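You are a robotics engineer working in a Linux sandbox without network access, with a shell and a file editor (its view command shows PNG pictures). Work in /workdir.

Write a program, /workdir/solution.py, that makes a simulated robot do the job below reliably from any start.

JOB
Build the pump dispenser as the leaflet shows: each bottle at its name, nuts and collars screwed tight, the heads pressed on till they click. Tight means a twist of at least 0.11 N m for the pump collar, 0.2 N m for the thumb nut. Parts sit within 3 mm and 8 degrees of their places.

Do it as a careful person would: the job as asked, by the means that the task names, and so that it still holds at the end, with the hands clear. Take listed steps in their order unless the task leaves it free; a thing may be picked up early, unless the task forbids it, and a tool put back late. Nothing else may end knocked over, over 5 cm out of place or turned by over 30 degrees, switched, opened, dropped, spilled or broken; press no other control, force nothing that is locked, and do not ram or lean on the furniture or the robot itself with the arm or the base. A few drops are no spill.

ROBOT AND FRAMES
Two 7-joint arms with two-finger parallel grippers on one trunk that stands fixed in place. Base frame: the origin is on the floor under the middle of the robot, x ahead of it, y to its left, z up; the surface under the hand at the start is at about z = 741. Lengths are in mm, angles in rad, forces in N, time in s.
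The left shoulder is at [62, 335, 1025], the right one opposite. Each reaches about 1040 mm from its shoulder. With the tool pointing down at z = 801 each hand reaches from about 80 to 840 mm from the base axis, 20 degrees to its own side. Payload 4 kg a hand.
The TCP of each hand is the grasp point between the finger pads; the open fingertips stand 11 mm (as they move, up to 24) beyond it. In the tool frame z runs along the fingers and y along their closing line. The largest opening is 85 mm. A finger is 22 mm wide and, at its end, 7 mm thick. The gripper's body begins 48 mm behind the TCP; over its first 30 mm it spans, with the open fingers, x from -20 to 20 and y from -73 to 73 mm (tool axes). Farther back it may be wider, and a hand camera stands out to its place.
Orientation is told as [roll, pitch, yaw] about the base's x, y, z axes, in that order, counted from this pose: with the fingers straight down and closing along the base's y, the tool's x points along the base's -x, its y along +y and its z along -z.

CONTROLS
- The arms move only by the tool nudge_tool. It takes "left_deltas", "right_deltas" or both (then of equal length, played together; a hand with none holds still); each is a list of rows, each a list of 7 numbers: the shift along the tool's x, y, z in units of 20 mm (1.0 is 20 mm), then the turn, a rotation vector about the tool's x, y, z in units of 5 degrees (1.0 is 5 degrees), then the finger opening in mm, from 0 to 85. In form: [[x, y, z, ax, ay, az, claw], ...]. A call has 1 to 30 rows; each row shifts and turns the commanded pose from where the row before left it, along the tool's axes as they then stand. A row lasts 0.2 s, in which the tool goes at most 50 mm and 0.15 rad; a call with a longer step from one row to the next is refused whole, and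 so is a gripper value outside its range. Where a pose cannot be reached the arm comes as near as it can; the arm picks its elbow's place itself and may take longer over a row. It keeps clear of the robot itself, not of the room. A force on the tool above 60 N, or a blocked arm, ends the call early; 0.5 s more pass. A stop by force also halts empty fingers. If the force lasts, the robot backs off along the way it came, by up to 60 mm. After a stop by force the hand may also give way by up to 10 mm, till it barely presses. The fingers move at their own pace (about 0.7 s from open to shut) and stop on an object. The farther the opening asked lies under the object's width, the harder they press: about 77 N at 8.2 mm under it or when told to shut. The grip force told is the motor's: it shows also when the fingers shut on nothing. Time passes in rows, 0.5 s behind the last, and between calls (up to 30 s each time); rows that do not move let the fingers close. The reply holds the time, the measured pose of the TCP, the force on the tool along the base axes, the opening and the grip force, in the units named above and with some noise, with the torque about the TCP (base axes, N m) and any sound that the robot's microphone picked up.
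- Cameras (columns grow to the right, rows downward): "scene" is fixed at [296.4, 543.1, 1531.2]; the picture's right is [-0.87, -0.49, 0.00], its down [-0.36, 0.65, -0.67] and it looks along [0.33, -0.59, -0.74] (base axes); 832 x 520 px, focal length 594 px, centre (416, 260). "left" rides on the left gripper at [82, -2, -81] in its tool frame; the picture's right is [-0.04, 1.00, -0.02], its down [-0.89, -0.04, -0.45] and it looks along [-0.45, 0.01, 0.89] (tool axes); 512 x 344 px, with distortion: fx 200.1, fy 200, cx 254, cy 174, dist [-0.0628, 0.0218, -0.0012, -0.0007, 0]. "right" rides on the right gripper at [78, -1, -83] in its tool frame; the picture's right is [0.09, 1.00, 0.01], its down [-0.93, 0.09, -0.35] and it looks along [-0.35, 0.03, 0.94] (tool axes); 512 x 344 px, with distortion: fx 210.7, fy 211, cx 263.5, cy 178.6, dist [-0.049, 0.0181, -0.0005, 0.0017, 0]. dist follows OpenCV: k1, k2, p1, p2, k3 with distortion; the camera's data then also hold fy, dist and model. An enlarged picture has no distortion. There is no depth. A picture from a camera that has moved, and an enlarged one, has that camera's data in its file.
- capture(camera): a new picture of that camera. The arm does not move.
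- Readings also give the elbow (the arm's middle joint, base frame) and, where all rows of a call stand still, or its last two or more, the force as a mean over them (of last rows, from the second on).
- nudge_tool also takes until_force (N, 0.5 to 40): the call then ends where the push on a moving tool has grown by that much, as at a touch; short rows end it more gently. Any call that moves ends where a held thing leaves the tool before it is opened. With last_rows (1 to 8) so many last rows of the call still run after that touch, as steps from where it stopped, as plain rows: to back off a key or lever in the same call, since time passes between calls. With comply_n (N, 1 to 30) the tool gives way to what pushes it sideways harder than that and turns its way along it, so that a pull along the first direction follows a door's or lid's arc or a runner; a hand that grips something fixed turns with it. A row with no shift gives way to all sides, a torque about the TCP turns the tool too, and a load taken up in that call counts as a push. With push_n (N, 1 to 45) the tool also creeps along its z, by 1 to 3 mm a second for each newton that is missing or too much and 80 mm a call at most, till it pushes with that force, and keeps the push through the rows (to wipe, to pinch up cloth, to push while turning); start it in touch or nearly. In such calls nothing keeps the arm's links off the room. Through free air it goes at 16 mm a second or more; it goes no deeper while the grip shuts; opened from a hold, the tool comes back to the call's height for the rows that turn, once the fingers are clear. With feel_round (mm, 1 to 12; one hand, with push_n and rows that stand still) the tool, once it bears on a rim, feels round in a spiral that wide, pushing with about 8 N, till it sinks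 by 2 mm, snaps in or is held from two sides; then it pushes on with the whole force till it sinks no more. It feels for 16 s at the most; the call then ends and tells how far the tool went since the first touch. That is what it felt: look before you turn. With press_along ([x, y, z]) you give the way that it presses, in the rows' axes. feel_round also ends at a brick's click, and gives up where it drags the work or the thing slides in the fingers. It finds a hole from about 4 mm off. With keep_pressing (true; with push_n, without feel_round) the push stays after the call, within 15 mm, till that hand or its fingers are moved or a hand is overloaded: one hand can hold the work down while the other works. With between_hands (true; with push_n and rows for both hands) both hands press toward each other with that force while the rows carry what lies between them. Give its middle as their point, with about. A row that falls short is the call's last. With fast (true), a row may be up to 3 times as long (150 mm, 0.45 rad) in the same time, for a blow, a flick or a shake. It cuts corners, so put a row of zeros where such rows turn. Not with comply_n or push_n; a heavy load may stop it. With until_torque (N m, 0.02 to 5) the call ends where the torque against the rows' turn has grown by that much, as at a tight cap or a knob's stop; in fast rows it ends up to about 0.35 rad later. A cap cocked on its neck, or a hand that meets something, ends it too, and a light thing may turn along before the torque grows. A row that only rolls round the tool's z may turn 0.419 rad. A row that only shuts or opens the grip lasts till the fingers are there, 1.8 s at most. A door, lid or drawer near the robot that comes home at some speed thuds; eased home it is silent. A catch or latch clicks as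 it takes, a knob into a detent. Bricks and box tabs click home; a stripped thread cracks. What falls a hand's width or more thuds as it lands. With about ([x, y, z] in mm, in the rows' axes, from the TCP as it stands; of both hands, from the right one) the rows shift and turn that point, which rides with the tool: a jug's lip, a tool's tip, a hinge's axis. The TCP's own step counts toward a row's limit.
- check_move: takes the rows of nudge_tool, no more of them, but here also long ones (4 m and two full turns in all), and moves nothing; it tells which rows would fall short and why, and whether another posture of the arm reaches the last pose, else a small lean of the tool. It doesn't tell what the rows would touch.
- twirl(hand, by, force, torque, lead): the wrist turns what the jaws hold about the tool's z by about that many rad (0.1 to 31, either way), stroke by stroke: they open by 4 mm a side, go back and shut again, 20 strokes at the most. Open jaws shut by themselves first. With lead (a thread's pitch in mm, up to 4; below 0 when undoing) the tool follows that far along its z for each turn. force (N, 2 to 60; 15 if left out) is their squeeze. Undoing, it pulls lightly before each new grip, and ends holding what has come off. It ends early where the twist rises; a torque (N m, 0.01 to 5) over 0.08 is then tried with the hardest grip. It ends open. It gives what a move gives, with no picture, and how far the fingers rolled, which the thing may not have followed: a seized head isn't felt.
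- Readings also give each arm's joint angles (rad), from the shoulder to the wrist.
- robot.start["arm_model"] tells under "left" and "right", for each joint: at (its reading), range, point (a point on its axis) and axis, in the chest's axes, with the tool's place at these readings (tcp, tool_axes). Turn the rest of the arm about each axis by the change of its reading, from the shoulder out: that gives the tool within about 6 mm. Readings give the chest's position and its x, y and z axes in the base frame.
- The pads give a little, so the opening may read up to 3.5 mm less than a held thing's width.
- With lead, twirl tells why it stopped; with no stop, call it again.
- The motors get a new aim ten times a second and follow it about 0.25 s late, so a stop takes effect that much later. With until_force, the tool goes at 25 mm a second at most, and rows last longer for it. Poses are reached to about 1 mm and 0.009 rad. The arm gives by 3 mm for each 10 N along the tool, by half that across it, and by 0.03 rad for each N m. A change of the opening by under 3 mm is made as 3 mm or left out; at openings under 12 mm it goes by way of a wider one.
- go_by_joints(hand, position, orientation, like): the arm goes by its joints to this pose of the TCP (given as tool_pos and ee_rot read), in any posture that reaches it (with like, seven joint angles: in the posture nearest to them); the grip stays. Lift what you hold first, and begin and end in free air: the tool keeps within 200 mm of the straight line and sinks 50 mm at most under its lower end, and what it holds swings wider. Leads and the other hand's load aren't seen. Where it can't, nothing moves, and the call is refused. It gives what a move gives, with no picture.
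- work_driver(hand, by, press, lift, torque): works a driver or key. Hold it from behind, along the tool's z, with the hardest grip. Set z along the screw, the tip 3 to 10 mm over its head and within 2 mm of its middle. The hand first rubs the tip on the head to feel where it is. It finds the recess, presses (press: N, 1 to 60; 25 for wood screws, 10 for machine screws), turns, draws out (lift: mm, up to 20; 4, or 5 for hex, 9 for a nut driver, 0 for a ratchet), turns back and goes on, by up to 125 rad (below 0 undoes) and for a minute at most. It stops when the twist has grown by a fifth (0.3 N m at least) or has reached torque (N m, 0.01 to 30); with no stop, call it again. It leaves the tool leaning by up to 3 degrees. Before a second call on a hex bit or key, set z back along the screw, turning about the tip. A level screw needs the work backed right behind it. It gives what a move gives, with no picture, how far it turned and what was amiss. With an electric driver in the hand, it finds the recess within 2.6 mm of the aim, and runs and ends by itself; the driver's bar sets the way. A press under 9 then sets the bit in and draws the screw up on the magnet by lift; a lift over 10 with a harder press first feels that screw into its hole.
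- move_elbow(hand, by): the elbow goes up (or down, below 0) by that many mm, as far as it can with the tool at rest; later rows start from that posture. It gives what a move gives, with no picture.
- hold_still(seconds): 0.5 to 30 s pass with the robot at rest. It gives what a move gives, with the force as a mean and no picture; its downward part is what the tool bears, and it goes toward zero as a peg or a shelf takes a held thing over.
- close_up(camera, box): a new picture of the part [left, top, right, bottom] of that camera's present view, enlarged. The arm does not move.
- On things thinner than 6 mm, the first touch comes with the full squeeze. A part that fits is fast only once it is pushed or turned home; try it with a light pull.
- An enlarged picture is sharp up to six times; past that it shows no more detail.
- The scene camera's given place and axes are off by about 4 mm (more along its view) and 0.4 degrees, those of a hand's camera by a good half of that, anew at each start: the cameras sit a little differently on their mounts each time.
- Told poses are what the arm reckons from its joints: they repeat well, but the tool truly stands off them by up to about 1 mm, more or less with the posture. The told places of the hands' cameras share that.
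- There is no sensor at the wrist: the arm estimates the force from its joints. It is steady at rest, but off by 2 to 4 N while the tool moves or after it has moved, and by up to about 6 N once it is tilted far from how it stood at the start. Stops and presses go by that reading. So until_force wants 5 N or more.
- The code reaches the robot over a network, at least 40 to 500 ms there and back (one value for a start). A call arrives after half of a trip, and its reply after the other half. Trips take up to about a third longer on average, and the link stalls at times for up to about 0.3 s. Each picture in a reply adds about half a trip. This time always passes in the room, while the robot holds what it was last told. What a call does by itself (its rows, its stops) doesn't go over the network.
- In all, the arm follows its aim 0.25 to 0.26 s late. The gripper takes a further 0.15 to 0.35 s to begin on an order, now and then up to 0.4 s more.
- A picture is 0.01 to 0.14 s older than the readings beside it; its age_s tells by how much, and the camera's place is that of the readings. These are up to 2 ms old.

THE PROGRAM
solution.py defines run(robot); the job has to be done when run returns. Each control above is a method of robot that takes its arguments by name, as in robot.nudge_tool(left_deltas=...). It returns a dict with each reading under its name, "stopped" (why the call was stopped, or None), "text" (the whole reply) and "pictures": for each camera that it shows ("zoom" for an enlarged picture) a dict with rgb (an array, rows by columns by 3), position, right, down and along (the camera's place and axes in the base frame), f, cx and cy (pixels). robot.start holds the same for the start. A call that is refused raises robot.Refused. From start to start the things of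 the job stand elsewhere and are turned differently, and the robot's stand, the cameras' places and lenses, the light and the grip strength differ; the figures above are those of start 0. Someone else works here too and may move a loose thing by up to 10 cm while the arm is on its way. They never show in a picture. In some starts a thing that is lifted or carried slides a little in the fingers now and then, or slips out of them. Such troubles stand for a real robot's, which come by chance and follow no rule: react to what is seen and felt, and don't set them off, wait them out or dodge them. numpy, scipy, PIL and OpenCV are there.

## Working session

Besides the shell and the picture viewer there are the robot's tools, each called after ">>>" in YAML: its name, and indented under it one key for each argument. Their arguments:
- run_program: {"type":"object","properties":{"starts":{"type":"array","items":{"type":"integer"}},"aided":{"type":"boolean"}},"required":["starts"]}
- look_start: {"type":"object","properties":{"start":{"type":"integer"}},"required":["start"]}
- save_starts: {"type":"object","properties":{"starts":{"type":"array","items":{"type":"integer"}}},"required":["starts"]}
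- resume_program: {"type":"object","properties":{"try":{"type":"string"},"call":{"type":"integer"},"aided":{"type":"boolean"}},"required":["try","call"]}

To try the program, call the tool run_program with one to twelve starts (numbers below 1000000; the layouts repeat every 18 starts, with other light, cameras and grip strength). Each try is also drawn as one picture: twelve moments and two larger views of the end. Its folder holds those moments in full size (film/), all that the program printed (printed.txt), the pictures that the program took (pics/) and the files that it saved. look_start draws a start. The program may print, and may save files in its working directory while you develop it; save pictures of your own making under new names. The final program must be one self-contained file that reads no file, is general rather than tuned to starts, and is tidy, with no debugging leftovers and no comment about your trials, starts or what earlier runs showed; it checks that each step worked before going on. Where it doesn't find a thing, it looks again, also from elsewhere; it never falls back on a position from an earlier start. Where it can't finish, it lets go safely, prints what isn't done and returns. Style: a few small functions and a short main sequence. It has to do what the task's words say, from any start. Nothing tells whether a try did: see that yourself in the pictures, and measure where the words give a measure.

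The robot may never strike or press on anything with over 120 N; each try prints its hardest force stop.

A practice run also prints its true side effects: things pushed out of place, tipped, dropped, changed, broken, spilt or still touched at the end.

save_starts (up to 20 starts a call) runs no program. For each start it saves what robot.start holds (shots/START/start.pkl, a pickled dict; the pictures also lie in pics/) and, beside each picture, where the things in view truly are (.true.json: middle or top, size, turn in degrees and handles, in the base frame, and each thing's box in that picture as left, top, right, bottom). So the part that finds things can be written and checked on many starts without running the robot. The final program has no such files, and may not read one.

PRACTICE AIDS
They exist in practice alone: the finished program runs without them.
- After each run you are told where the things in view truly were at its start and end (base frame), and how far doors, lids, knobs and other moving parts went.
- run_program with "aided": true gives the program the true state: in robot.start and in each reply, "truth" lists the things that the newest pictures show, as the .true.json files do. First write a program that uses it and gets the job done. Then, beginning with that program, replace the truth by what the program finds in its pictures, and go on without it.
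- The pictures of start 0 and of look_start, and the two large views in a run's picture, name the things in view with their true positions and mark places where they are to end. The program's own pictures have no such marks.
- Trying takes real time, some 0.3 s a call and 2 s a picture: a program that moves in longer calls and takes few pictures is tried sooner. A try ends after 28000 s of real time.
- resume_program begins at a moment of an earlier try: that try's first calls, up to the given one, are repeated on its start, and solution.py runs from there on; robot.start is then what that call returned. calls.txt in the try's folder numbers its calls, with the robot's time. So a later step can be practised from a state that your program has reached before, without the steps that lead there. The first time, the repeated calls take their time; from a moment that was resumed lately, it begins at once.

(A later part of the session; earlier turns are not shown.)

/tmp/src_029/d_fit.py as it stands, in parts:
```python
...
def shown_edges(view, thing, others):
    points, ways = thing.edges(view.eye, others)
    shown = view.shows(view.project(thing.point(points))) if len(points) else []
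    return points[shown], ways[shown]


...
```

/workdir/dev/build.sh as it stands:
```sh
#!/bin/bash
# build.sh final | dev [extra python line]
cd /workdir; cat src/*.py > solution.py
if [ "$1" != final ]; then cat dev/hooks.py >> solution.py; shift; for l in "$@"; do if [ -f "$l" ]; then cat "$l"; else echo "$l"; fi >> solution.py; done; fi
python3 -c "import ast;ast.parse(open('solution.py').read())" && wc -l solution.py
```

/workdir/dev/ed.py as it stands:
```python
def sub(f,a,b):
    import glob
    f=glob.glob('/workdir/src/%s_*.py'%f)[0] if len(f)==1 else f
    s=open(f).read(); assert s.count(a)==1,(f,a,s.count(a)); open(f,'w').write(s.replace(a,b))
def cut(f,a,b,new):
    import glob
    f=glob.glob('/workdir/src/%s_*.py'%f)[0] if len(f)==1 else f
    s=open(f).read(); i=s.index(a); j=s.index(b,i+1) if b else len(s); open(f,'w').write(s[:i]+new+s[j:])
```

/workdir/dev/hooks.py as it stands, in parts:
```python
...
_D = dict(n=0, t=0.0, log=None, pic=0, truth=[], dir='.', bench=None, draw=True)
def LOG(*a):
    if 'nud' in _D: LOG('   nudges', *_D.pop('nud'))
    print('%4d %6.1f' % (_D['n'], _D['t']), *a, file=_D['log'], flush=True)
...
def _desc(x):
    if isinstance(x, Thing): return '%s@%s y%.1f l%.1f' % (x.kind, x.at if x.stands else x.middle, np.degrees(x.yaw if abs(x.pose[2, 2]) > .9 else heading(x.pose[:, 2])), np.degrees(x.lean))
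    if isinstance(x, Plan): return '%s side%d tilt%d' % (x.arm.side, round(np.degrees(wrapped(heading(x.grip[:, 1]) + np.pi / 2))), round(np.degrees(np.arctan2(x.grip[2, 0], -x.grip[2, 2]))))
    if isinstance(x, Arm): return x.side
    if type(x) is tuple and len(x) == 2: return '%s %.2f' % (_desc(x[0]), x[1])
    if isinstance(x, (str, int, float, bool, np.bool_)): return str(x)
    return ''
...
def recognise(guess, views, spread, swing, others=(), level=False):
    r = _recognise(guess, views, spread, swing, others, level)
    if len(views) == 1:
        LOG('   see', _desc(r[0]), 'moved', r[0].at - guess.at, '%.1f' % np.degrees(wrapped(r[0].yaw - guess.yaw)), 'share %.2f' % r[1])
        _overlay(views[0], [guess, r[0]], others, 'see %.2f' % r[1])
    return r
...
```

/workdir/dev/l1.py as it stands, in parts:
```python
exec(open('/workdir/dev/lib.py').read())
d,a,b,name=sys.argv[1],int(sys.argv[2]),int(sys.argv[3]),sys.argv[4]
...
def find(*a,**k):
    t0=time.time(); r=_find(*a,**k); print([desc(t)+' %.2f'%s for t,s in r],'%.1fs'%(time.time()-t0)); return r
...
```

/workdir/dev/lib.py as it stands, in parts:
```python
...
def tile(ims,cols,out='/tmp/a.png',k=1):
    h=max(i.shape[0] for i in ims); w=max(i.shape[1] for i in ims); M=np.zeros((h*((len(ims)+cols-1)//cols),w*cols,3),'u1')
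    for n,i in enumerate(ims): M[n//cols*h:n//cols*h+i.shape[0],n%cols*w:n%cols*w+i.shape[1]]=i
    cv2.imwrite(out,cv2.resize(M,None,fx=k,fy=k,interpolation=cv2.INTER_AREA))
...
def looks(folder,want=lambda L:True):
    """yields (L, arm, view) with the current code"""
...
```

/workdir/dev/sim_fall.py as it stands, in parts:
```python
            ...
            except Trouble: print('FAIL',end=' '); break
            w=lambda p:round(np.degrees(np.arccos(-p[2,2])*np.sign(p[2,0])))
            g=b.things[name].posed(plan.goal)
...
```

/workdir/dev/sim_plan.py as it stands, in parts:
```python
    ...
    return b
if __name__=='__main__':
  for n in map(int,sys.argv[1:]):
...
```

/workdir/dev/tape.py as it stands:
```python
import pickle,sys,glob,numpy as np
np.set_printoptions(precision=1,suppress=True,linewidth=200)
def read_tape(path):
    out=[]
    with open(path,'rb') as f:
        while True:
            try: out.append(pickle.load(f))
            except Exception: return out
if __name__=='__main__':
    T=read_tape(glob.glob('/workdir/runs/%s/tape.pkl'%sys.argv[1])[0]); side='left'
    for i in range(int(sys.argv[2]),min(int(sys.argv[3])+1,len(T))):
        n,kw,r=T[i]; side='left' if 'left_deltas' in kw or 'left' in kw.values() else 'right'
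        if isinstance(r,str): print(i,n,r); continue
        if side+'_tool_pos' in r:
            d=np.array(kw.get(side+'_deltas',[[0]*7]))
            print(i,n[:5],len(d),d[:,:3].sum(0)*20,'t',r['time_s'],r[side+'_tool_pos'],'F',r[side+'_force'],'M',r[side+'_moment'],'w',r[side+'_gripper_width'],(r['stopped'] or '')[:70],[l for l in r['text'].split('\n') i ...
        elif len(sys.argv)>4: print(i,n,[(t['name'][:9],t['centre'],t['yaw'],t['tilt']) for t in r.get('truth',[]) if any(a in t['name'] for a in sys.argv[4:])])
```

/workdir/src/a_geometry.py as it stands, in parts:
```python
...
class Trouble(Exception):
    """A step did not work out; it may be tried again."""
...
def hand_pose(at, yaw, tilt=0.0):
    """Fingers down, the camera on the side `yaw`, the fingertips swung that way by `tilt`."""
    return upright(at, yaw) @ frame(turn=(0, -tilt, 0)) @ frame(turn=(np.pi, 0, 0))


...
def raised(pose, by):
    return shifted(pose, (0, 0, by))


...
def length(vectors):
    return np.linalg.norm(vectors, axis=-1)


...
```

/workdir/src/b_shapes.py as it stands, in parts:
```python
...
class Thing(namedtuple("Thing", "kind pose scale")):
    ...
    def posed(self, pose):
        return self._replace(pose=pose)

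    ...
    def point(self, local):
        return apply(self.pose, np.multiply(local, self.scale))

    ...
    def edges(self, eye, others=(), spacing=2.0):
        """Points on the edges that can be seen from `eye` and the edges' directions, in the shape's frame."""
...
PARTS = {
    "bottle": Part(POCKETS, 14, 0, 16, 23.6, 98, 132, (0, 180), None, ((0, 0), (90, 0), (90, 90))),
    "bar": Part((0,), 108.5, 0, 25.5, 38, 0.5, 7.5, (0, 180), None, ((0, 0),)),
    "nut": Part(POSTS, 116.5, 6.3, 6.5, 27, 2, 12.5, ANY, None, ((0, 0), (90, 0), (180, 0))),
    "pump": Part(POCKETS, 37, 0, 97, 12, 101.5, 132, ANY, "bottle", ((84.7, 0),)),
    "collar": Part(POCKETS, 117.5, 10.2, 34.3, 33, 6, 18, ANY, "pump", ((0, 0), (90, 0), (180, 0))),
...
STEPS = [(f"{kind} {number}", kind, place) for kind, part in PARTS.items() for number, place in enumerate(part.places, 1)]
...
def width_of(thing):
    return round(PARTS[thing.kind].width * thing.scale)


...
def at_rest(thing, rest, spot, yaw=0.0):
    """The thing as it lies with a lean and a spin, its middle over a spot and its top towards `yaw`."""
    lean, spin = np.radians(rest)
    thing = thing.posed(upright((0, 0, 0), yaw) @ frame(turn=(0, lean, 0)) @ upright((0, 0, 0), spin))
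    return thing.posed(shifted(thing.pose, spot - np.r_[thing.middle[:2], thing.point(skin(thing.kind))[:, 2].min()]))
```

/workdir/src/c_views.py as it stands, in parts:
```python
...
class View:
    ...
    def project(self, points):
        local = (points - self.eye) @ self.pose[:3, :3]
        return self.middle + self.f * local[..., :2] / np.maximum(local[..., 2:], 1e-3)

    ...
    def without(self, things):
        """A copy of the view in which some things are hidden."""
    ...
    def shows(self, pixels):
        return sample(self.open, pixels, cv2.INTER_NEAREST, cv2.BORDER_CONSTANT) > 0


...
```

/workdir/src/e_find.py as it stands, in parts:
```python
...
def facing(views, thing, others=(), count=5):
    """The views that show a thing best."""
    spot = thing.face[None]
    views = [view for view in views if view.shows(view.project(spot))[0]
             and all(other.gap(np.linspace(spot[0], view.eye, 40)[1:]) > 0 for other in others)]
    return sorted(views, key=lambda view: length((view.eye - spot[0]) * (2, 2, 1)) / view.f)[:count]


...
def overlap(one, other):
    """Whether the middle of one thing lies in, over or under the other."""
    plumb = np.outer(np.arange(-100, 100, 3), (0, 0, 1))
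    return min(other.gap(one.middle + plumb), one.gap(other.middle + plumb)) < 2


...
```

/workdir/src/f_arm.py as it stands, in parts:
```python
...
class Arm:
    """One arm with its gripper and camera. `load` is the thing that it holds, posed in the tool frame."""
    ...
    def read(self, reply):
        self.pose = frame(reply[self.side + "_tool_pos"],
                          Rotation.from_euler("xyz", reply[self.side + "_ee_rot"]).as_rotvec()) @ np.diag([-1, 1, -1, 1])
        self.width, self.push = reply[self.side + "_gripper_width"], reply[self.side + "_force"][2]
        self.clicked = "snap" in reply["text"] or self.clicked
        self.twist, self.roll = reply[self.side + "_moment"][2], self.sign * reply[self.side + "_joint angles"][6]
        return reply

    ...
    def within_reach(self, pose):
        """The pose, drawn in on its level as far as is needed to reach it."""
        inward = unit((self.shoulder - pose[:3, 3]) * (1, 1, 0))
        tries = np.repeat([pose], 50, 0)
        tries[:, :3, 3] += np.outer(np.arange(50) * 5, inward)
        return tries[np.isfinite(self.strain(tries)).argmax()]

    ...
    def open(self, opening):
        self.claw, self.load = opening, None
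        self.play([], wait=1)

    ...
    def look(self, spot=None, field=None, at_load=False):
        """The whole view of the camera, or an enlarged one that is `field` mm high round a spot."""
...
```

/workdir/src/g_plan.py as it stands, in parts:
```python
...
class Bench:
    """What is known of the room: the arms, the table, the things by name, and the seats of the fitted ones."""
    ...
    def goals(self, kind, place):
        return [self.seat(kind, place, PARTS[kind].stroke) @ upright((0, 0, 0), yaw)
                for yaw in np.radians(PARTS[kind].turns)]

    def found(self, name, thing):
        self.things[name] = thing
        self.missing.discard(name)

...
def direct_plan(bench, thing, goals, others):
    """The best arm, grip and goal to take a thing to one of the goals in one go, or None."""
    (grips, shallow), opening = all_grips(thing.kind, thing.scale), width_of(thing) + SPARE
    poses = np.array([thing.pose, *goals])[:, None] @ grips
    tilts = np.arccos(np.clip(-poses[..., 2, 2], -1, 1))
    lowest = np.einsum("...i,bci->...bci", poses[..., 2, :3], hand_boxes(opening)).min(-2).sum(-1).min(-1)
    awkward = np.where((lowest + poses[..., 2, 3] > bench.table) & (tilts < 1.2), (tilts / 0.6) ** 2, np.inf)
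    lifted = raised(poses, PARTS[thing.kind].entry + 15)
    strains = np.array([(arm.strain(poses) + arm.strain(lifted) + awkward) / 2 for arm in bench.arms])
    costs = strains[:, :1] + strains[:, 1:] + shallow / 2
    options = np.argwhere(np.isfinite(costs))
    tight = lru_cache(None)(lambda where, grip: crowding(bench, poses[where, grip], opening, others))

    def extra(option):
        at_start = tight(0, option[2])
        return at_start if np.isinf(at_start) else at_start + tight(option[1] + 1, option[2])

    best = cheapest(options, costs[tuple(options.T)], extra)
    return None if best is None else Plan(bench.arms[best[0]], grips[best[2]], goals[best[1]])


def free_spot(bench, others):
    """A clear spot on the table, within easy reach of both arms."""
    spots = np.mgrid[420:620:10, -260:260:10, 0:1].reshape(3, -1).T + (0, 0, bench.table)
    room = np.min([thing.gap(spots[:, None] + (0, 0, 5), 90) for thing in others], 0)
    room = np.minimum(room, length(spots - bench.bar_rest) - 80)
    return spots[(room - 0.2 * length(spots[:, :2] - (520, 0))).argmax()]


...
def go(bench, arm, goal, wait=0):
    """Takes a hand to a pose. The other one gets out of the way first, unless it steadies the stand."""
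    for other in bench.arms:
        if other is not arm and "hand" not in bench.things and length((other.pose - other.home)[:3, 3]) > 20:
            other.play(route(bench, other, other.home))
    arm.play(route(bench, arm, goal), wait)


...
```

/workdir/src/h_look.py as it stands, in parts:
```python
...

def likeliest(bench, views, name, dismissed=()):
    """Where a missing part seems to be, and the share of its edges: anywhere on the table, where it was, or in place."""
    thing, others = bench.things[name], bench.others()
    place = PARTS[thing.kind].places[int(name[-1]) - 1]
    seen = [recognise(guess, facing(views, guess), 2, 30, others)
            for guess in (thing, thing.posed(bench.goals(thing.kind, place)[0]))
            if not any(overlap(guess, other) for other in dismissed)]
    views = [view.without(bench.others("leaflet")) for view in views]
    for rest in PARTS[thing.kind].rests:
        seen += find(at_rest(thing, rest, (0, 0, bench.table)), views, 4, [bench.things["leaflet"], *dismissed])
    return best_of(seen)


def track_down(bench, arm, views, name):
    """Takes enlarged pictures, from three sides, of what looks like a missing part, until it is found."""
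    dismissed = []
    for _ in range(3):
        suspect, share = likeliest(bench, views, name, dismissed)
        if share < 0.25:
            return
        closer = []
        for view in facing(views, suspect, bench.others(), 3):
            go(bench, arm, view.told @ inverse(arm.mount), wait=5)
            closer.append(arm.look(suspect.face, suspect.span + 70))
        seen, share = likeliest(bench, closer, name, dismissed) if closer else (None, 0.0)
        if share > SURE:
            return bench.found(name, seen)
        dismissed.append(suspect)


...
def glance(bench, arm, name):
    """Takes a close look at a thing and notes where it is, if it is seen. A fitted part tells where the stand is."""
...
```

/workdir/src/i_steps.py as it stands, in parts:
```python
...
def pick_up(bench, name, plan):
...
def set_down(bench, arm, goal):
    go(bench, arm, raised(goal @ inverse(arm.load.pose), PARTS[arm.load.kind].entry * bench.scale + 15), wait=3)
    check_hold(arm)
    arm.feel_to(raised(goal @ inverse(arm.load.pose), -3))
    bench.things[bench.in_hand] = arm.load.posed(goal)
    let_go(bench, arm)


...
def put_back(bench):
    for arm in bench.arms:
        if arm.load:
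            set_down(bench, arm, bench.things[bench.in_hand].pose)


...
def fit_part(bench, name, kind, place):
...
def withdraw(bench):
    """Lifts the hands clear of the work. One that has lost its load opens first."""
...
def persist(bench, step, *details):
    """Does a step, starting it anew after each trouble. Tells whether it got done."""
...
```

```bash
cd /workdir && python3 - <<'E'
exec(open('dev/ed.py').read())
sub('g','''    awkward = np.where((lowest + poses[..., 2, 3] > bench.table) & (tilts < 1.2), (tilts / 0.6) ** 2, np.inf)
''','''    awkward = (tilts / 0.6) ** 2 + (np.maximum(tilts - 0.9, 0) / 0.12) ** 2
    awkward[(lowest + poses[..., 2, 3] < bench.table) | (tilts > 1.2)] = np.inf
''')
cut('h','def likeliest(','def track_down(','''def likeliest(bench, views, name, dismissed=()):
    """Where a missing part seems to be, and the share of its edges: where it was, in place, or anywhere on the table."""
    thing, others = bench.things[name], bench.others()
    place = PARTS[thing.kind].places[int(name[-1]) - 1]
    seen = [recognise(guess, facing(views, guess), 2, 30, others)
            for guess in (thing, thing.posed(bench.goals(thing.kind, place)[0]))
            if not any(overlap(guess, other) for other in dismissed)]
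    views = [view.without(bench.others("leaflet")) for view in views]
    for rest in PARTS[thing.kind].rests:
        seen += find(at_rest(thing, rest, (0, 0, bench.table)), views, 4, [bench.things["leaflet"], *dismissed])
    return max(seen, key=lambda pair: (pair[1] - 0.25) * len(pair[0].edges(pair[0].middle + (0, 0, 300))[0]))


''')
sub('/workdir/dev/sim_fall.py','np.arccos(-p[2,2])','np.arccos(min(-p[2,2],1))')
E
cat > dev/x_drop.py <<'E'
# dev only: let each part fall once on its way, and leave the threads loose
MAX_TROUBLES = 99
DROP = set(PARTS)
_rng = None
_dropped = set()
_insert = insert
def insert(bench, arm, name, place, feel_round):
    if name not in _dropped and (name in DROP or name.split()[0] in DROP): _dropped.add(name); _D['drop'] = arm
    return _insert(bench, arm, name, place, feel_round)
_play = Arm.play
def _play2(s, poses, wait=0, **k):
    if _D.get('drop') is s:
        del _D['drop']; f = min(_rng.uniform(.1, 1.1), 1); n = max(1, int(f * len(poses)))
        _play(s, poses[:n]); LOG('DROP %.2f' % f, _desc(s.held)); load = s.load
        s.load, s.claw = None, width_of(load) + 8; _play(s, [], 3)
        _play(s, [raised(s.pose, 12), raised(s.pose, 25)]); s.claw = 0; _play(s, [], 1); s.load = load
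        raise Trouble('dropped on purpose')
    return _play(s, poses, wait, **k)
Arm.play = _play2
def screw_down(bench, name, place): pass
def _run(robot):
    global _rng
    _rng = np.random.default_rng(int(robot.start['left_tool_pos'][0] * 10))
    bench = Bench(robot); persist(bench, take_stock); persist(bench, draw_stand_near)
    for name, kind, place in STEPS:
        base = PARTS[kind].base
        if base and name.replace(kind, base) not in bench.seats: continue
        for attempt in range(4):
            try:
                if attempt: withdraw(bench)
                fit_part(bench, name, kind, place); LOG('DONE', name); break
            except (Trouble, robot.Refused) as e:
                LOG('Trouble', e)
                if 'not to be seen' in str(e) or 'no hand' in str(e): attempt = 3
            if attempt == 3:
                LOG('GAVE UP', name); withdraw(bench); put_back(bench)
                for n in list(bench.missing): bench.found(n, bench.things[n])
                break
    persist(bench, park)
E
dev/build.sh dev dev/x_drop.py; timeout 500 python3 dev/sim_fall.py 1 5 pump
```

```text
1618 solution.py
pump (84.7, 0) [ 765. -235.] 161 gap 102: r 17>-68 l0 | t1
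pump (84.7, 0) [574. -51.] 117 gap 47: r -32>53 l0 | t0
pump (84.7, 0) [ 645. -312.] 91 gap 135: r -16>-16 l84 | l -32>53 l0 | t1
pump (84.7, 0) [774. 305.] 80 gap 200: l -28>60 l0 | t0
pump (84.7, 0) [713.  75.] 150 gap 37: FAIL t1
```

>>> run_program:
  starts: [5,7]
  aided: true

```text
start 5: the program ran to its end; ended at 1857 s after 838 calls; force stops 0; side effects: none; picture: runs/030_start5/film.png
truly, at the start (base frame, mm): dispenser stand middle [696.0, -122.0, 797.0], turned -106.0 degrees; shampoo refill bottle middle [808.0, 138.0, 793.0], turned 110.0 degrees; dip tube pump middle [764.0, -330.0, 807.0], turned 112.0 degrees; conditioner refill bottle middle [899.0, 199.0, 793.0], turned -146.0 degrees; dip tube pump middle [746.0, -376.0, 807.0], turned -159.0 degrees; body wash refill bottle middle [837.0, 41.0, 793.0], turned 79.0 degrees; dip tube pump middle [729.0, -421.0, 807.0], turned 154.0 degrees; locking bar middle [543.0, 102.0, 748.0], turned -95.0 degrees; pump collar middle [658.0, -299.0, 743.0], turned -99.0 degrees; pump head middle [518.0, -223.0, 740.0], turned -66.0 degrees; pump collar middle [518.0, -398.0, 743.0], turned -81.0 degrees; pump head middle [564.0, -276.0, 740.0], turned -93.0 degrees; pump collar middle [678.0, 123.0, 743.0], turned -112.0 degrees; pump head middle [631.0, -441.0, 740.0], turned 53.0 degrees; thumb nut middle [655.0, -393.0, 739.0], turned -88.0 degrees; thumb nut middle [685.0, 248.0, 739.0], turned -94.0 degrees
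truly, at the end (base frame, mm): dispenser stand middle [664.0, -88.0, 797.0], turned -83.0 degrees; shampoo refill bottle middle [657.0, -28.0, 807.0], turned 97.0 degrees; dip tube pump middle [727.0, -327.0, 750.0], turned 68.0 degrees; conditioner refill bottle middle [664.0, -88.0, 807.0], turned -83.0 degrees; dip tube pump middle [535.0, -225.0, 740.0], turned -175.0 degrees; body wash refill bottle middle [671.0, -148.0, 807.0], turned 96.0 degrees; dip tube pump middle [728.0, -421.0, 807.0], turned 154.0 degrees; locking bar middle [665.0, -87.0, 847.0], turned -83.0 degrees; pump collar middle [658.0, -299.0, 743.0], turned -99.0 degrees; pump head middle [561.0, -221.0, 740.0], turned 72.0 degrees; pump collar middle [518.0, -398.0, 743.0], turned -81.0 degrees; pump head middle [568.0, -277.0, 740.0], turned -94.0 degrees; pump collar middle [678.0, 123.0, 743.0], turned -112.0 degrees; pump head middle [569.0, -520.0, 740.0], turned 62.0 degrees; thumb nut middle [628.0, -439.0, 739.0], turned -33.0 degrees; thumb nut middle [651.0, 28.0, 864.0], turned 43.0 degrees

start 7: the program ran to its end; ended at 1431 s after 661 calls; force stops 0; side effects: none; picture: runs/030_start7/film.png
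truly, at the start (base frame, mm): dispenser stand middle [698.0, -95.0, 797.0], turned -98.0 degrees; shampoo refill bottle middle [735.0, 98.0, 793.0], turned -101.0 degrees; dip tube pump middle [776.0, -328.0, 807.0], turned 115.0 degrees; conditioner refill bottle middle [809.0, 151.0, 793.0], turned 105.0 degrees; dip tube pump middle [761.0, -372.0, 807.0], turned 65.0 degrees; body wash refill bottle middle [688.0, 220.0, 793.0], turned 64.0 degrees; dip tube pump middle [746.0, -415.0, 807.0], turned -109.0 degrees; locking bar middle [546.0, 137.0, 748.0], turned 65.0 degrees; pump collar middle [605.0, -195.0, 745.0], turned -105.0 degrees; pump head middle [515.0, -237.0, 743.0], turned -99.0 degrees; pump collar middle [744.0, 155.0, 745.0], turned -102.0 degrees; pump head middle [648.0, -321.0, 743.0], turned 122.0 degrees; pump collar middle [567.0, -415.0, 745.0], turned -105.0 degrees; pump head middle [661.0, -414.0, 743.0], turned 78.0 degrees; thumb nut middle [648.0, 123.0, 742.0], turned -116.0 degrees; thumb nut middle [547.0, -353.0, 742.0], turned -121.0 degrees
truly, at the end (base frame, mm): dispenser stand middle [667.0, -78.0, 797.0], turned -77.0 degrees; shampoo refill bottle middle [654.0, -22.0, 806.0], turned -77.0 degrees; dip tube pump middle [595.0, -194.0, 743.0], turned -104.0 degrees; conditioner refill bottle middle [666.0, -78.0, 806.0], turned 103.0 degrees; dip tube pump middle [602.0, -184.0, 746.0], turned 41.0 degrees; body wash refill bottle middle [679.0, -134.0, 806.0], turned 103.0 degrees; dip tube pump middle [678.0, -170.0, 756.0], turned 102.0 degrees; locking bar middle [667.0, -78.0, 844.0], turned 103.0 degrees; pump collar middle [584.0, -215.0, 745.0], turned -82.0 degrees; pump head middle [515.0, -237.0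, 743.0], turned -99.0 degrees; pump collar middle [744.0, 155.0, 745.0], turned -102.0 degrees; pump head middle [648.0, -321.0, 743.0], turned 122.0 degrees; pump head middle [661.0, -414.0, 743.0], turned 78.0 degrees; thumb nut middle [642.0, 31.0, 860.0], turned -110.0 degrees; thumb nut middle [691.0, -187.0, 860.0], turned 111.0 degrees
```

```bash
cd /workdir && grep -E "DROP|TRUTH|Trouble|DONE|GAVE|->|PICK|SET_|END|Error" runs/030_start5/log.txt | cut -c1-130 | sed 's/  */ /g'
```

```text
 53 136.4 PICK_UP bottle 1 left side60 tilt15
 63 155.1 DROP 0.34 bottle@[717.3 138.8 893.5] y-69.4 l0.0
 66 159.2 Trouble dropped on purpose
 70 167.6 TRUTH shampoo refill bottle [732.0, 327.0, 751.0] yaw -22.0 tilt 90
 86 196.3 -> bottle@[730.9 326.9 751.6] y67.6 l90.1 0.64
 92 218.1 -> bottle@[731.2 327.2 751.8] y67.5 l91.0 0.62
 92 218.1 PICK_UP bottle 1 left side75 tilt-60
 99 236.6 SET_DOWN left
 105 250.8 PICK_UP bottle 1 right side105 tilt0
 124 284.4 DONE bottle 1
 124 284.4 PICK_UP bottle 2 left side-60 tilt30
 135 309.8 DROP 0.77 bottle@[645.3 -84.6 895.3] y95.8 l0.2
 138 316.4 Trouble dropped on purpose
 142 326.1 TRUTH conditioner refill bottle [727.0, -76.0, 758.0] yaw -171.0 tilt 90
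 158 355.0 -> bottle@[729. -76.8 754.7] y-82.0 l87.3 0.58
 164 373.5 -> bottle@[729.2 -77.6 754.1] y-81.3 l88.0 0.42
 164 373.5 PICK_UP bottle 2 right side105 tilt-68
 172 397.0 SET_DOWN right
 178 412.4 PICK_UP bottle 2 right side-105 tilt0
 198 447.6 DONE bottle 2
 198 447.6 PICK_UP bottle 3 left side-120 tilt30
 209 471.9 DROP 0.72 bottle@[ 657.5 -150.5 892.2] y95.0 l0.1
 212 476.0 Trouble dropped on purpose
 216 483.7 TRUTH body wash refill bottle [667.0, -154.0, 813.0] yaw 95.0 tilt 10
 232 512.5 -> bottle@[888.5 624. 750.6] y83.1 l88.4 0.30
 236 526.6 -> bottle@[889.9 604.5 751.5] y82.7 l89.9 0.25
 236 526.6 -> bottle@[837.8 628.7 753.2] y83.1 l88.7 0.28
 242 548.4 -> bottle@[818.4 593.8 749.2] y-5.5 l90.2 0.15
 242 548.4 -> bottle@[431.7 634.4 752.1] y179.7 l88.7 0.21
 261 596.4 -> bottle@[ 833.7 -302.4 746.8] y-100.1 l88.2 0.23
 261 596.4 Trouble not to be seen: bottle 3
 261 596.4 GAVE UP bottle 3
 261 596.4 PICK_UP bar 1 right side0 tilt0
 271 622.9 DROP 0.38 bar@[546.4 14.1 820.4] y89.1 l0.9
 274 627.2 Trouble dropped on purpose
 278 633.9 TRUTH locking bar [552.0, 14.0, 743.0] yaw -92.0 tilt 21
 294 663.0 -> bar@[550.3 14.2 738.1] y87.8 l16.1 0.76
 300 687.8 -> bar@[550.1 14.2 737.5] y87.8 l15.4 0.77
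 300 687.8 PICK_UP bar 1 left side-180 tilt45
 322 734.0 TRUTH body wash refill bottle [680.0, -155.0, 813.0] yaw 98.0 tilt 12
 345 777.8 TRUTH body wash refill bottle [671.0, -148.0, 807.0] yaw 96.0 tilt 0
 345 777.8 DONE bar 1
 345 777.8 PICK_UP nut 1 left side0 tilt0
 347 786.0 TRUTH thumb nut [740.0, 327.0, 739.0] yaw -100.0 tilt 0
 347 786.0 Trouble the nut 1 is not where it was
 366 822.0 -> nut@[739.2 327.1 731.3] y0.0 l0.0 0.77
 372 837.0 -> nut@[739.4 327.3 731.3] y0.0 l0.0 0.61
 372 837.0 PICK_UP nut 1 left side0 tilt0
 382 856.1 DROP 0.49 nut@[681. 185.4 813.2] y-11.6 l0.3
 385 860.2 Trouble dropped on purpose
 405 897.2 -> nut@[704.4 229. 738.3] y180.0 l180.0 0.60
 411 910.0 -> nut@[704.2 228.8 738.3] y180.0 l180.0 0.74
 411 910.0 PICK_UP nut 1 left side-45 tilt172
 420 927.6 SET_DOWN left
 425 940.0 PICK_UP nut 1 left side-180 tilt-128
 434 956.2 SET_DOWN left
 439 967.3 PICK_UP nut 1 right side0 tilt53
 449 987.4 SET_DOWN right
 454 997.7 PICK_UP nut 1 left side45 tilt0
 473 1033.7 DONE nut 1
 473 1033.7 PICK_UP nut 2 right side-60 tilt15
 483 1054.0 DROP 0.22 nut@[ 655.1 -393.1 844.3] y0.0 l0.1
 486 1058.3 Trouble dropped on purpose
 490 1068.2 TRUTH pump head [569.0, -520.0, 740.0] yaw 62.0 tilt 0
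 506 1097.0 -> nut@[544.4 119.4 744.9] y-3.2 l90.0 0.45
 512 1112.7 -> nut@[542.2 57.6 744.9] y174.4 l90.0 0.31
 512 1112.7 -> nut@[541.8 83.1 744.9] y175.1 l90.0 0.58
 518 1130.8 -> nut@[538.7 60.3 744.9] y174.3 l90.0 0.35
 518 1130.8 -> nut@[539.4 54.4 744.9] y175.4 l90.0 0.57
 524 1147.4 -> nut@[536.4 40.9 744.9] y-5.1 l90.0 0.42
 543 1186.1 -> nut@[547.3 137. 744.9] y-171.2 l90.0 0.29
 549 1200.9 -> nut@[540.2 86.6 744.9] y-5.0 l90.0 0.48
 549 1200.9 PICK_UP nut 2 left side0 tilt98
 557 1217.0 Trouble the nut is no longer held
 577 1254.0 -> nut@[541.2 76.1 744.9] y171.4 l90.0 0.41
 583 1270.0 -> nut@[539.5 69.9 744.9] y-5.0 l90.0 0.40
 583 1270.0 -> nut@[546.8 136.6 744.9] y179.2 l90.0 0.37
 589 1284.2 -> nut@[545.9 144.4 744.9] y-4.9 l90.0 0.42
 589 1284.2 PICK_UP nut 2 left side0 tilt60
 591 1289.2 Trouble the nut 2 is not where it was
 610 1325.4 -> nut@[548. 144.1 744.9] y-6.3 l90.0 0.34
 616 1340.4 -> nut@[540.2 86.9 744.9] y174.9 l90.0 0.36
 616 1340.4 -> nut@[546.4 114.5 744.9] y176.4 l90.0 0.33
 622 1354.9 -> nut@[538. 60.5 744.9] y175.0 l90.0 0.39
 622 1354.9 -> nut@[543.8 87.1 744.9] y175.8 l90.0 0.32
 628 1369.2 -> nut@[543.7 80.7 744.9] y175.2 l90.0 0.27
 647 1408.5 -> nut@[544.8 145.7 744.9] y-1.5 l90.0 0.31
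 653 1423.1 -> nut@[544.3 143.4 744.9] y-4.5 l90.0 0.27
 653 1423.1 -> nut@[ 552.3 -514.8 731.3] y0.0 l0.0 0.28
 659 1438.4 -> nut@[ 553.7 -512.3 731.3] y0.0 l0.0 0.26
 659 1438.4 -> nut@[562.8 181.3 744.9] y80.0 l90.0 0.25
 659 1438.4 Trouble not to be seen: nut 2
 659 1438.4 GAVE UP nut 2
 659 1438.4 PICK_UP pump 1 right side0 tilt15
 669 1460.3 DROP 0.10 pump@[ 733.4 -329.3 863.9] y-0.5 l0.1
 672 1464.6 Trouble dropped on purpose
 676 1472.8 TRUTH dip tube pump [727.0, -327.0, 750.0] yaw 68.0 tilt 83
 692 1501.7 -> pump@[550.4 121.3 734.7] y90.0 l83.9 0.30
 698 1517.9 -> pump@[536.1 71. 740.5] y-92.9 l85.1 0.26
 698 1517.9 -> pump@[561.6 9. 740.4] y-7.7 l84.8 0.30
 704 1537.8 -> pump@[526. 72.5 739.4] y-102.6 l85.4 0.22
 704 1537.8 -> pump@[658.5 -30.5 768.9] y-83.3 l0.0 0.31
 710 1554.1 -> pump@[655.8 -28.2 768.9] y-83.3 l0.0 0.30
 729 1594.2 -> pump@[535.2 86.2 739.1] y-87.8 l86.6 0.26
 735 1610.0 -> pump@[533.9 118.6 739.5] y84.2 l85.0 0.26
 735 1610.0 -> pump@[880.5 -60.4 741.3] y88.7 l84.3 0.31
 741 1626.8 -> pump@[889.5 -11.4 737. ] y77.3 l86.3 0.28
 741 1626.8 -> pump@[556.4 127.9 737.1] y84.1 l85.5 0.26
 747 1643.6 -> pump@[554. 65.4 740. ] y-85.0 l88.2 0.22
 747 1643.6 Trouble not to be seen: pump 1
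 747 1643.6 GAVE UP pump 1
 747 1643.6 PICK_UP pump 2 right side0 tilt7
 758 1669.8 DROP 0.95 pump@[ 633.3 -100.3 879.2] y21.8 l0.2
 761 1673.9 Trouble dropped on purpose
 765 1681.4 TRUTH dip tube pump [535.0, -225.0, 740.0] yaw -175.0 tilt 85
 765 1681.4 TRUTH pump head [561.0, -221.0, 740.0] yaw 72.0 tilt 0
 781 1710.4 -> pump@[542.2 73.8 735.4] y-100.3 l85.8 0.32
 787 1728.0 -> pump@[666.1 -87.7 768.9] y-83.3 l0.0 0.32
 787 1728.0 -> pump@[526.9 74.3 739.2] y-103.3 l86.0 0.28
 793 1744.8 -> pump@[529.9 120.6 738.3] y90.1 l85.5 0.21
 793 1744.8 -> pump@[553.2 12.3 736. ] y-2.7 l94.3 0.28
 799 1765.6 -> pump@[666.4 -87.8 768.9] y-83.3 l0.0 0.24
 818 1805.8 -> pump@[537.6 86.3 737.4] y-91.3 l87.5 0.28
 824 1821.3 -> pump@[548.8 69. 737.5] y-94.5 l87.8 0.32
 824 1821.3 -> pump@[550.2 64.9 735. ] y-95.0 l88.1 0.28
 830 1837.1 -> pump@[548.5 68.9 736.5] y-94.6 l88.6 0.36
 830 1837.1 -> pump@[663.8 -85.6 768.9] y-83.3 l0.0 0.26
 836 1850.7 -> pump@[720.4 -87.2 735.9] y90.0 l87.6 0.25
 836 1850.7 Trouble not to be seen: pump 2
 836 1850.7 GAVE UP pump 2
 838 1857.3 END real 1405
```

```bash
cd /workdir && grep -E "DROP|TRUTH|Trouble|DONE|GAVE|->|PICK|SET_|END|Error" runs/030_start7/log.txt | cut -c1-130 | sed 's/  */ /g'
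```

```text
 49 128.6 PICK_UP bottle 1 left side-120 tilt7
 59 148.4 DROP 0.87 bottle@[651.8 -22.4 836.3] y102.2 l0.2
 62 152.7 Trouble dropped on purpose
 66 160.5 TRUTH shampoo refill bottle [653.0, -23.0, 806.0] yaw -77.0 tilt 0
 82 188.8 -> bottle@[653.5 -22.2 749.1] y-77.7 l0.0 0.80
 86 203.2 -> bottle@[653.3 -22.2 749.1] y-76.7 l0.0 0.75
 86 203.2 PICK_UP bottle 1 right side105 tilt0
 105 238.9 DONE bottle 1
 105 238.9 PICK_UP bottle 2 left side60 tilt15
 115 260.8 DROP 0.43 bottle@[703.6 86.9 895.8] y-75.7 l0.5
 118 264.8 Trouble dropped on purpose
 122 272.7 TRUTH conditioner refill bottle [630.0, 130.0, 767.0] yaw 71.0 tilt 90
 138 300.9 -> bottle@[629.9 129.9 766.2] y161.2 l89.1 0.74
 144 320.4 -> bottle@[629. 129.8 768.2] y161.0 l91.6 0.71
 144 320.4 PICK_UP bottle 2 left side-90 tilt45
 153 341.9 SET_DOWN left
 159 358.6 PICK_UP bottle 2 right side90 tilt0
 180 394.9 DONE bottle 2
 180 394.9 PICK_UP bottle 3 left side-135 tilt15
 191 418.3 DROP 0.76 bottle@[ 588.7 -133.5 800.4] y102.9 l0.4
 194 422.9 Trouble dropped on purpose
 198 430.4 TRUTH body wash refill bottle [587.0, -134.0, 793.0] yaw 104.0 tilt 0
 214 458.9 -> bottle@[ 587.3 -134. 735.7] y-75.9 l0.0 0.76
 218 473.4 -> bottle@[ 587.3 -133.6 735.7] y-76.1 l0.0 0.85
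 218 473.4 PICK_UP bottle 3 right side90 tilt0
 235 506.7 DONE bottle 3
 235 506.7 PICK_UP bar 1 right side0 tilt0
 245 524.6 DROP 0.39 bar@[554.5 48.2 815.1] y77.3 l2.6
 248 528.9 Trouble dropped on purpose
 252 535.8 TRUTH locking bar [553.0, 48.0, 752.0] yaw 75.0 tilt 3
 268 564.1 -> bar@[552.4 47.5 748.9] y75.6 l3.9 0.85
 274 586.6 -> bar@[552.5 47.7 748.5] y75.5 l3.3 0.89
 274 586.6 PICK_UP bar 1 right side0 tilt0
 291 624.0 DONE bar 1
 291 624.0 PICK_UP nut 1 left side-45 tilt0
 300 643.5 DROP 0.32 nut@[646.9 125. 843.4] y-0.0 l0.0
 303 647.8 Trouble dropped on purpose
 323 683.4 -> nut@[649. 120.3 735.7] y0.0 l0.0 0.81
 329 696.8 -> nut@[649.3 120.3 735.7] y0.0 l0.0 0.92
 329 696.8 PICK_UP nut 1 left side-45 tilt7
 347 726.2 DONE nut 1
 347 726.2 PICK_UP nut 2 right side0 tilt0
 357 746.4 DROP 0.83 nut@[ 644. -216.2 854.5] y10.8 l0.1
 360 750.5 Trouble dropped on purpose
 364 758.6 TRUTH thumb nut [623.0, -221.0, 742.0] yaw -66.0 tilt 0
 380 787.1 -> nut@[ 623.2 -220.3 735.7] y0.0 l0.0 0.84
 386 799.7 -> nut@[ 623.4 -220.6 735.7] y0.0 l0.0 0.90
 386 799.7 PICK_UP nut 2 right side-75 tilt-22
 403 833.2 DONE nut 2
 403 833.2 PICK_UP pump 1 right side0 tilt15
 413 852.0 DROP 0.59 pump@[ 652.2 -166.4 874.7] y14.9 l0.6
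 416 855.9 Trouble dropped on purpose
 420 863.7 TRUTH dip tube pump [611.0, -176.0, 743.0] yaw 79.0 tilt 85
 436 892.3 -> pump@[571.7 133.2 744.5] y89.0 l93.5 0.36
 442 908.1 -> pump@[653.1 -24.3 771.2] y-77.2 l0.0 0.36
 442 908.1 -> pump@[656. -23.8 771.2] y-77.2 l0.0 0.34
 448 925.9 -> pump@[653.3 -21.4 771.2] y-77.2 l0.0 0.41
 448 925.9 -> pump@[549.3 89.9 740.8] y-105.5 l88.5 0.28
 452 940.2 -> pump@[574.1 32.6 745.2] y-2.4 l83.8 0.31
 471 979.7 -> pump@[568.9 103.6 740.5] y-105.1 l87.4 0.30
 477 995.2 -> pump@[552.4 89.8 741.7] y-99.1 l87.1 0.26
 477 995.2 -> pump@[552.3 87.9 744.5] y-102.5 l81.2 0.27
 483 1012.9 -> pump@[552.8 89.7 741.2] y-97.3 l86.2 0.29
 483 1012.9 -> pump@[576.3 155.7 740.7] y93.5 l92.7 0.27
 489 1032.6 -> pump@[558.5 154.1 742.6] y90.1 l83.5 0.22
 489 1032.6 Trouble not to be seen: pump 1
 489 1032.6 GAVE UP pump 1
 489 1032.6 PICK_UP pump 2 right side0 tilt7
 498 1053.1 DROP 0.61 pump@[ 649.4 -197.9 876.9] y17.3 l0.3
 501 1057.3 Trouble dropped on purpose
 505 1065.1 TRUTH dip tube pump [595.0, -194.0, 743.0] yaw -104.0 tilt 85
 505 1065.1 TRUTH dip tube pump [602.0, -184.0, 746.0] yaw 41.0 tilt 89
 505 1065.1 TRUTH pump collar [584.0, -215.0, 745.0] yaw -82.0 tilt 0
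 521 1093.5 -> pump@[573.3 147.3 742.1] y90.1 l86.5 0.30
 527 1109.6 -> pump@[571.9 133.4 742.8] y88.8 l87.2 0.23
 527 1109.6 -> pump@[559.8 95.8 739.5] y-87.8 l84.3 0.27
 533 1127.7 -> pump@[573.9 33.2 741.6] y-6.0 l81.6 0.27
 533 1127.7 -> pump@[573. 33.2 742.1] y-8.2 l88.2 0.40
 539 1146.1 -> pump@[574. 32.7 744.1] y-4.5 l82.2 0.28
 558 1186.0 -> pump@[573.4 137.2 741.9] y89.6 l85.7 0.29
 564 1201.2 -> pump@[557.9 139.2 740.7] y85.5 l87.1 0.27
 564 1201.2 -> pump@[667. -76.3 771.2] y-77.2 l0.0 0.31
 568 1213.5 -> pump@[666. -76.5 771.2] y-77.2 l0.0 0.32
 568 1213.5 -> pump@[550.6 87.9 740.6] y-104.7 l86.9 0.27
 574 1229.1 -> pump@[562.6 157.9 743.7] y81.2 l82.9 0.27
 574 1229.1 Trouble not to be seen: pump 2
 574 1229.1 GAVE UP pump 2
 574 1229.1 PICK_UP pump 3 right side0 tilt7
 585 1254.5 DROP 0.78 pump@[ 660.9 -171.6 901. ] y11.2 l0.2
 588 1258.5 Trouble dropped on purpose
 592 1266.5 TRUTH dip tube pump [678.0, -170.0, 756.0] yaw 102.0 tilt 90
 608 1294.7 -> pump@[571.8 125.6 744.6] y84.8 l80.4 0.34
 614 1310.5 -> pump@[574.1 32.2 744.6] y-1.5 l87.1 0.31
 614 1310.5 -> pump@[536. 38.4 740.9] y176.7 l83.9 0.30
 618 1324.7 -> pump@[574.3 33.5 744.1] y-1.2 l85.1 0.33
 618 1324.7 -> pump@[ 678.8 -132.7 771.2] y-77.2 l0.0 0.28
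 624 1341.9 -> pump@[ 680.8 -131.5 771.2] y-77.2 l0.0 0.32
 643 1381.8 -> pump@[ 678.7 -131.7 771.2] y-77.2 l0.0 0.42
 647 1392.5 -> pump@[ 679. -131.6 771.2] y-77.2 l0.0 0.27
 647 1392.5 -> pump@[573.8 136.6 744.1] y88.8 l83.4 0.27
 653 1408.4 -> pump@[568.7 98.6 744.7] y-104.2 l88.4 0.26
 653 1408.4 -> pump@[550.5 88.4 741.9] y-104.4 l86.7 0.27
 659 1423.9 -> pump@[558.9 139.5 738.6] y84.3 l89.0 0.27
 659 1423.9 Trouble not to be seen: pump 3
 659 1423.9 GAVE UP pump 3
 661 1431.0 END real 1072
```

```bash
cd /workdir && cat > dev/crop.py <<'E'
# crop.py out cols size  folder:a:b:x,y,z:field[:count] ...
exec(open('/workdir/dev/lib.py').read())
def crop(v,spot,field,size,things=(),others=()):
    c=v.project(np.array(spot,float)); k=size/(field*v.f/length(v.eye-spot)); M=np.array([[k,0,size/2-k*c[0]],[0,k,size/2-k*c[1]]])
    im=cv2.warpAffine((255*(v.rgb/255.)**.75).astype('u1')[:,:,::-1].copy(),M,(size,size),flags=cv2.INTER_CUBIC)
    for t,col in zip(things,((0,255,0),(0,0,255),(255,0,0))):
        for u in v.project(t.point(shown_edges(v,t,others)[0]))@M[:,:2].T+M[:,2]: cv2.circle(im,tuple(np.round(u).astype(int)),1,col,-1)
    return im
if __name__=='__main__':
    ims=[]; size=int(sys.argv[3])
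    for s in sys.argv[4:]:
        d,a,b,p,f,*n=s.split(':'); p=np.array(eval(p),float)
        R=[(L,v) for L,_,v in looks(d,lambda L:int(a)<=L['n']<=int(b)) if v.shows(v.project(p[None]))[0]]
        R.sort(key=lambda r:length((r[1].eye-p)*(2,2,1))/r[1].f)
        for L,v in R[:int(n[0]) if n else 1]:
            im=crop(v,p,float(f),size); cv2.putText(im,'%s %d'%(d[-2:],L['n']),(4,16),0,.55,(255,255,0),2); ims.append(im)
    tile(ims,int(sys.argv[2]),sys.argv[1])
E
python3 dev/crop.py /tmp/a.png 4 380 030_start5:505:530:545,100,745:260 030_start5:695:700:545,100,745:260 030_start5:214:262:667,-154,813:200 030_start5:525:545:628,-439,739:200 030_start5:710:730:727,-327,750:200 030_start5:800:820:535,-225,740:200 030_start7:450:472:611,-176,743:200 030_start7:625:644:678,-170,756:200
```

```text
(no output)
```

View /tmp/a.png

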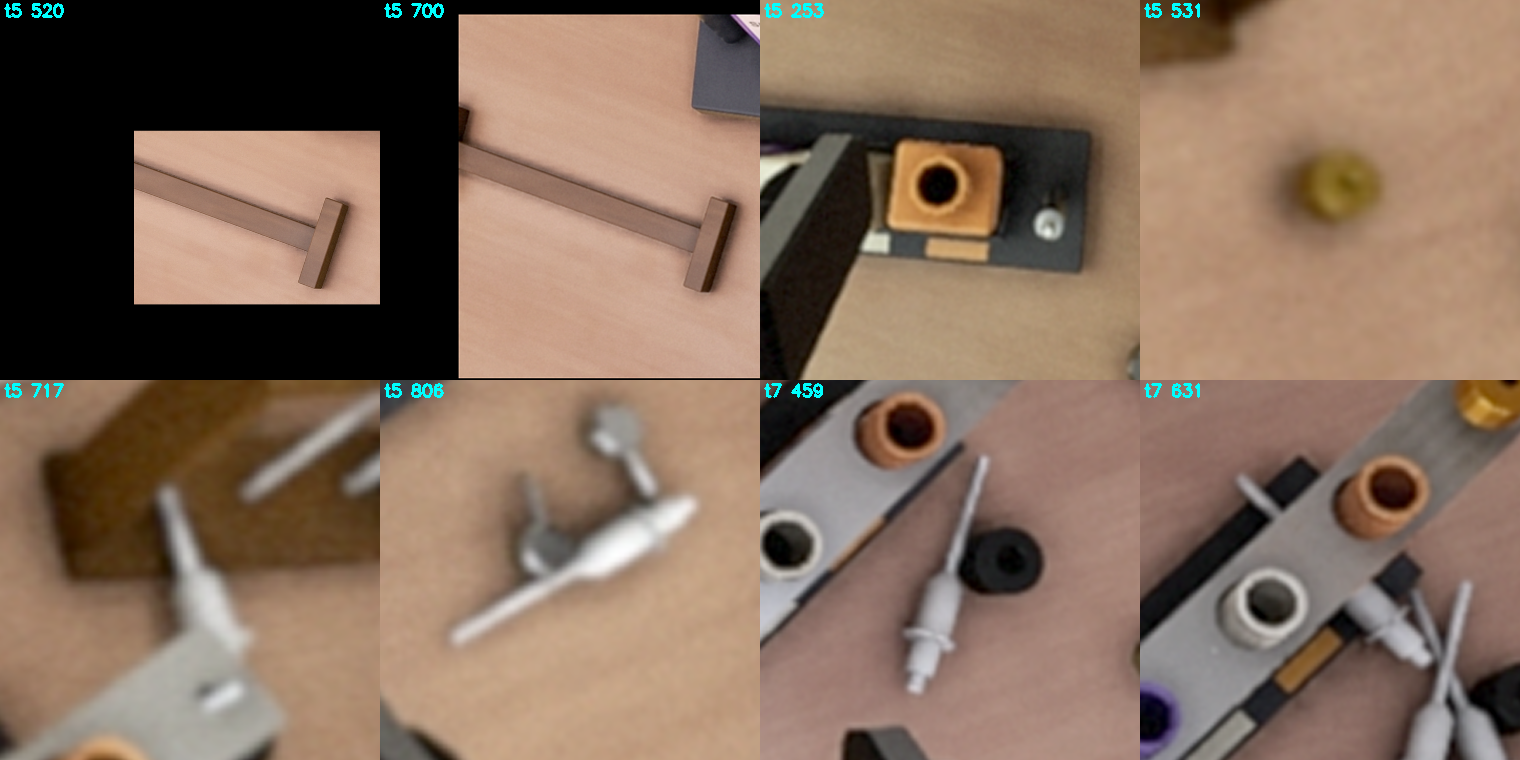

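```bash
cd /workdir
cat > dev/x_shapes.py <<'E'
MAX_TROUBLES = 99
def inspect(bench, arm, name):
    glance(bench, arm, name); return bench.things[name]
def _zooms(bench, spot, field, label):
    arm = bench.arms[0]; arm.claw = 85
    for dx, dy, yaw, tilt in ((-60, 0, 0, 0), (-60, 60, -1.2, .6), (20, -40, 1.2, .7)):
        go(bench, arm, arm.within_reach(hand_pose(spot + (dx, dy, 130), yaw, tilt)), wait=5); arm.look(spot, field); LOG('ZOOM', label)
def _run(robot):
    bench = Bench(robot); persist(bench, take_stock)
    for name, rests in (('pump 1', [(84.7, 0)]), ('collar 1', [(90, 0), (180, 0)]), ('head 1', [(90, 15), (180, 0)]), ('nut 1', [(90, 0)])):
        try:
            for rest in rests:
                thing, others = bench.things[name], bench.others(name); spot = free_spot(bench, others)
                plan = direct_plan(bench, thing, [at_rest(thing, rest, spot, y).pose for y in np.arange(0, 6.2, .5)], others)
                if plan is None and name[0] == 'h': plan = direct_plan(bench, thing, [at_rest(thing, (90, -90), spot, y).pose for y in np.arange(0, 6.2, .5)] + [at_rest(thing, (90, 90), spot, y).pose for y in np.arange(0, 6.2, .5)], others)
                pick_up(bench, name, plan); set_down(bench, plan.arm, plan.goal)
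                _zooms(bench, bench.things[name].middle, bench.things[name].span + 50, name + str(rest))
        except Exception as e: LOG(traceback.format_exc()); withdraw(bench)
    _zooms(bench, bench.things['bar 1'].at, 200, 'cradle')
E
dev/build.sh dev dev/x_shapes.py
```

```text
1598 solution.py
```

>>> run_program:
  starts: [7]
  aided: true

```text
start 7: the program ran to its end; ended at 291 s after 116 calls; force stops 0; side effects: none; picture: runs/031_start7/film.png
truly, at the start (base frame, mm): dispenser stand middle [698.0, -95.0, 797.0], turned -98.0 degrees; shampoo refill bottle middle [735.0, 98.0, 793.0], turned -101.0 degrees; dip tube pump middle [776.0, -328.0, 807.0], turned 115.0 degrees; conditioner refill bottle middle [809.0, 151.0, 793.0], turned 105.0 degrees; dip tube pump middle [761.0, -372.0, 807.0], turned 65.0 degrees; body wash refill bottle middle [688.0, 220.0, 793.0], turned 64.0 degrees; dip tube pump middle [746.0, -415.0, 807.0], turned -109.0 degrees; locking bar middle [546.0, 137.0, 748.0], turned 65.0 degrees; pump collar middle [605.0, -195.0, 745.0], turned -105.0 degrees; pump head middle [515.0, -237.0, 743.0], turned -99.0 degrees; pump collar middle [744.0, 155.0, 745.0], turned -102.0 degrees; pump head middle [648.0, -321.0, 743.0], turned 122.0 degrees; pump collar middle [567.0, -415.0, 745.0], turned -105.0 degrees; pump head middle [661.0, -414.0, 743.0], turned 78.0 degrees; thumb nut middle [648.0, 123.0, 742.0], turned -116.0 degrees; thumb nut middle [547.0, -353.0, 742.0], turned -121.0 degrees
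truly, at the end (base frame, mm): dispenser stand middle [698.0, -95.0, 797.0], turned -98.0 degrees; shampoo refill bottle middle [735.0, 98.0, 793.0], turned -101.0 degrees; conditioner refill bottle middle [809.0, 151.0, 793.0], turned 105.0 degrees; dip tube pump middle [761.0, -372.0, 807.0], turned 65.0 degrees; body wash refill bottle middle [688.0, 220.0, 793.0], turned 64.0 degrees; dip tube pump middle [746.0, -416.0, 807.0], turned -109.0 degrees; locking bar middle [546.0, 137.0, 748.0], turned 65.0 degrees; pump collar middle [605.0, -195.0, 745.0], turned -105.0 degrees; pump head middle [494.0, -67.0, 743.0], turned 4.0 degrees; pump collar middle [744.0, 155.0, 745.0], turned -102.0 degrees; pump head middle [648.0, -321.0, 743.0], turned 122.0 degrees; pump head middle [661.0, -414.0, 743.0], turned 78.0 degrees; thumb nut middle [460.0, -160.0, 747.0], turned -61.0 degrees; thumb nut middle [547.0, -353.0, 742.0], turned -121.0 degrees; bar rest middle [567.0, 121.0, 742.0], turned -98.0 degrees; leaflet middle [961.0, -52.0, 872.0], turned -92.0 degrees
```

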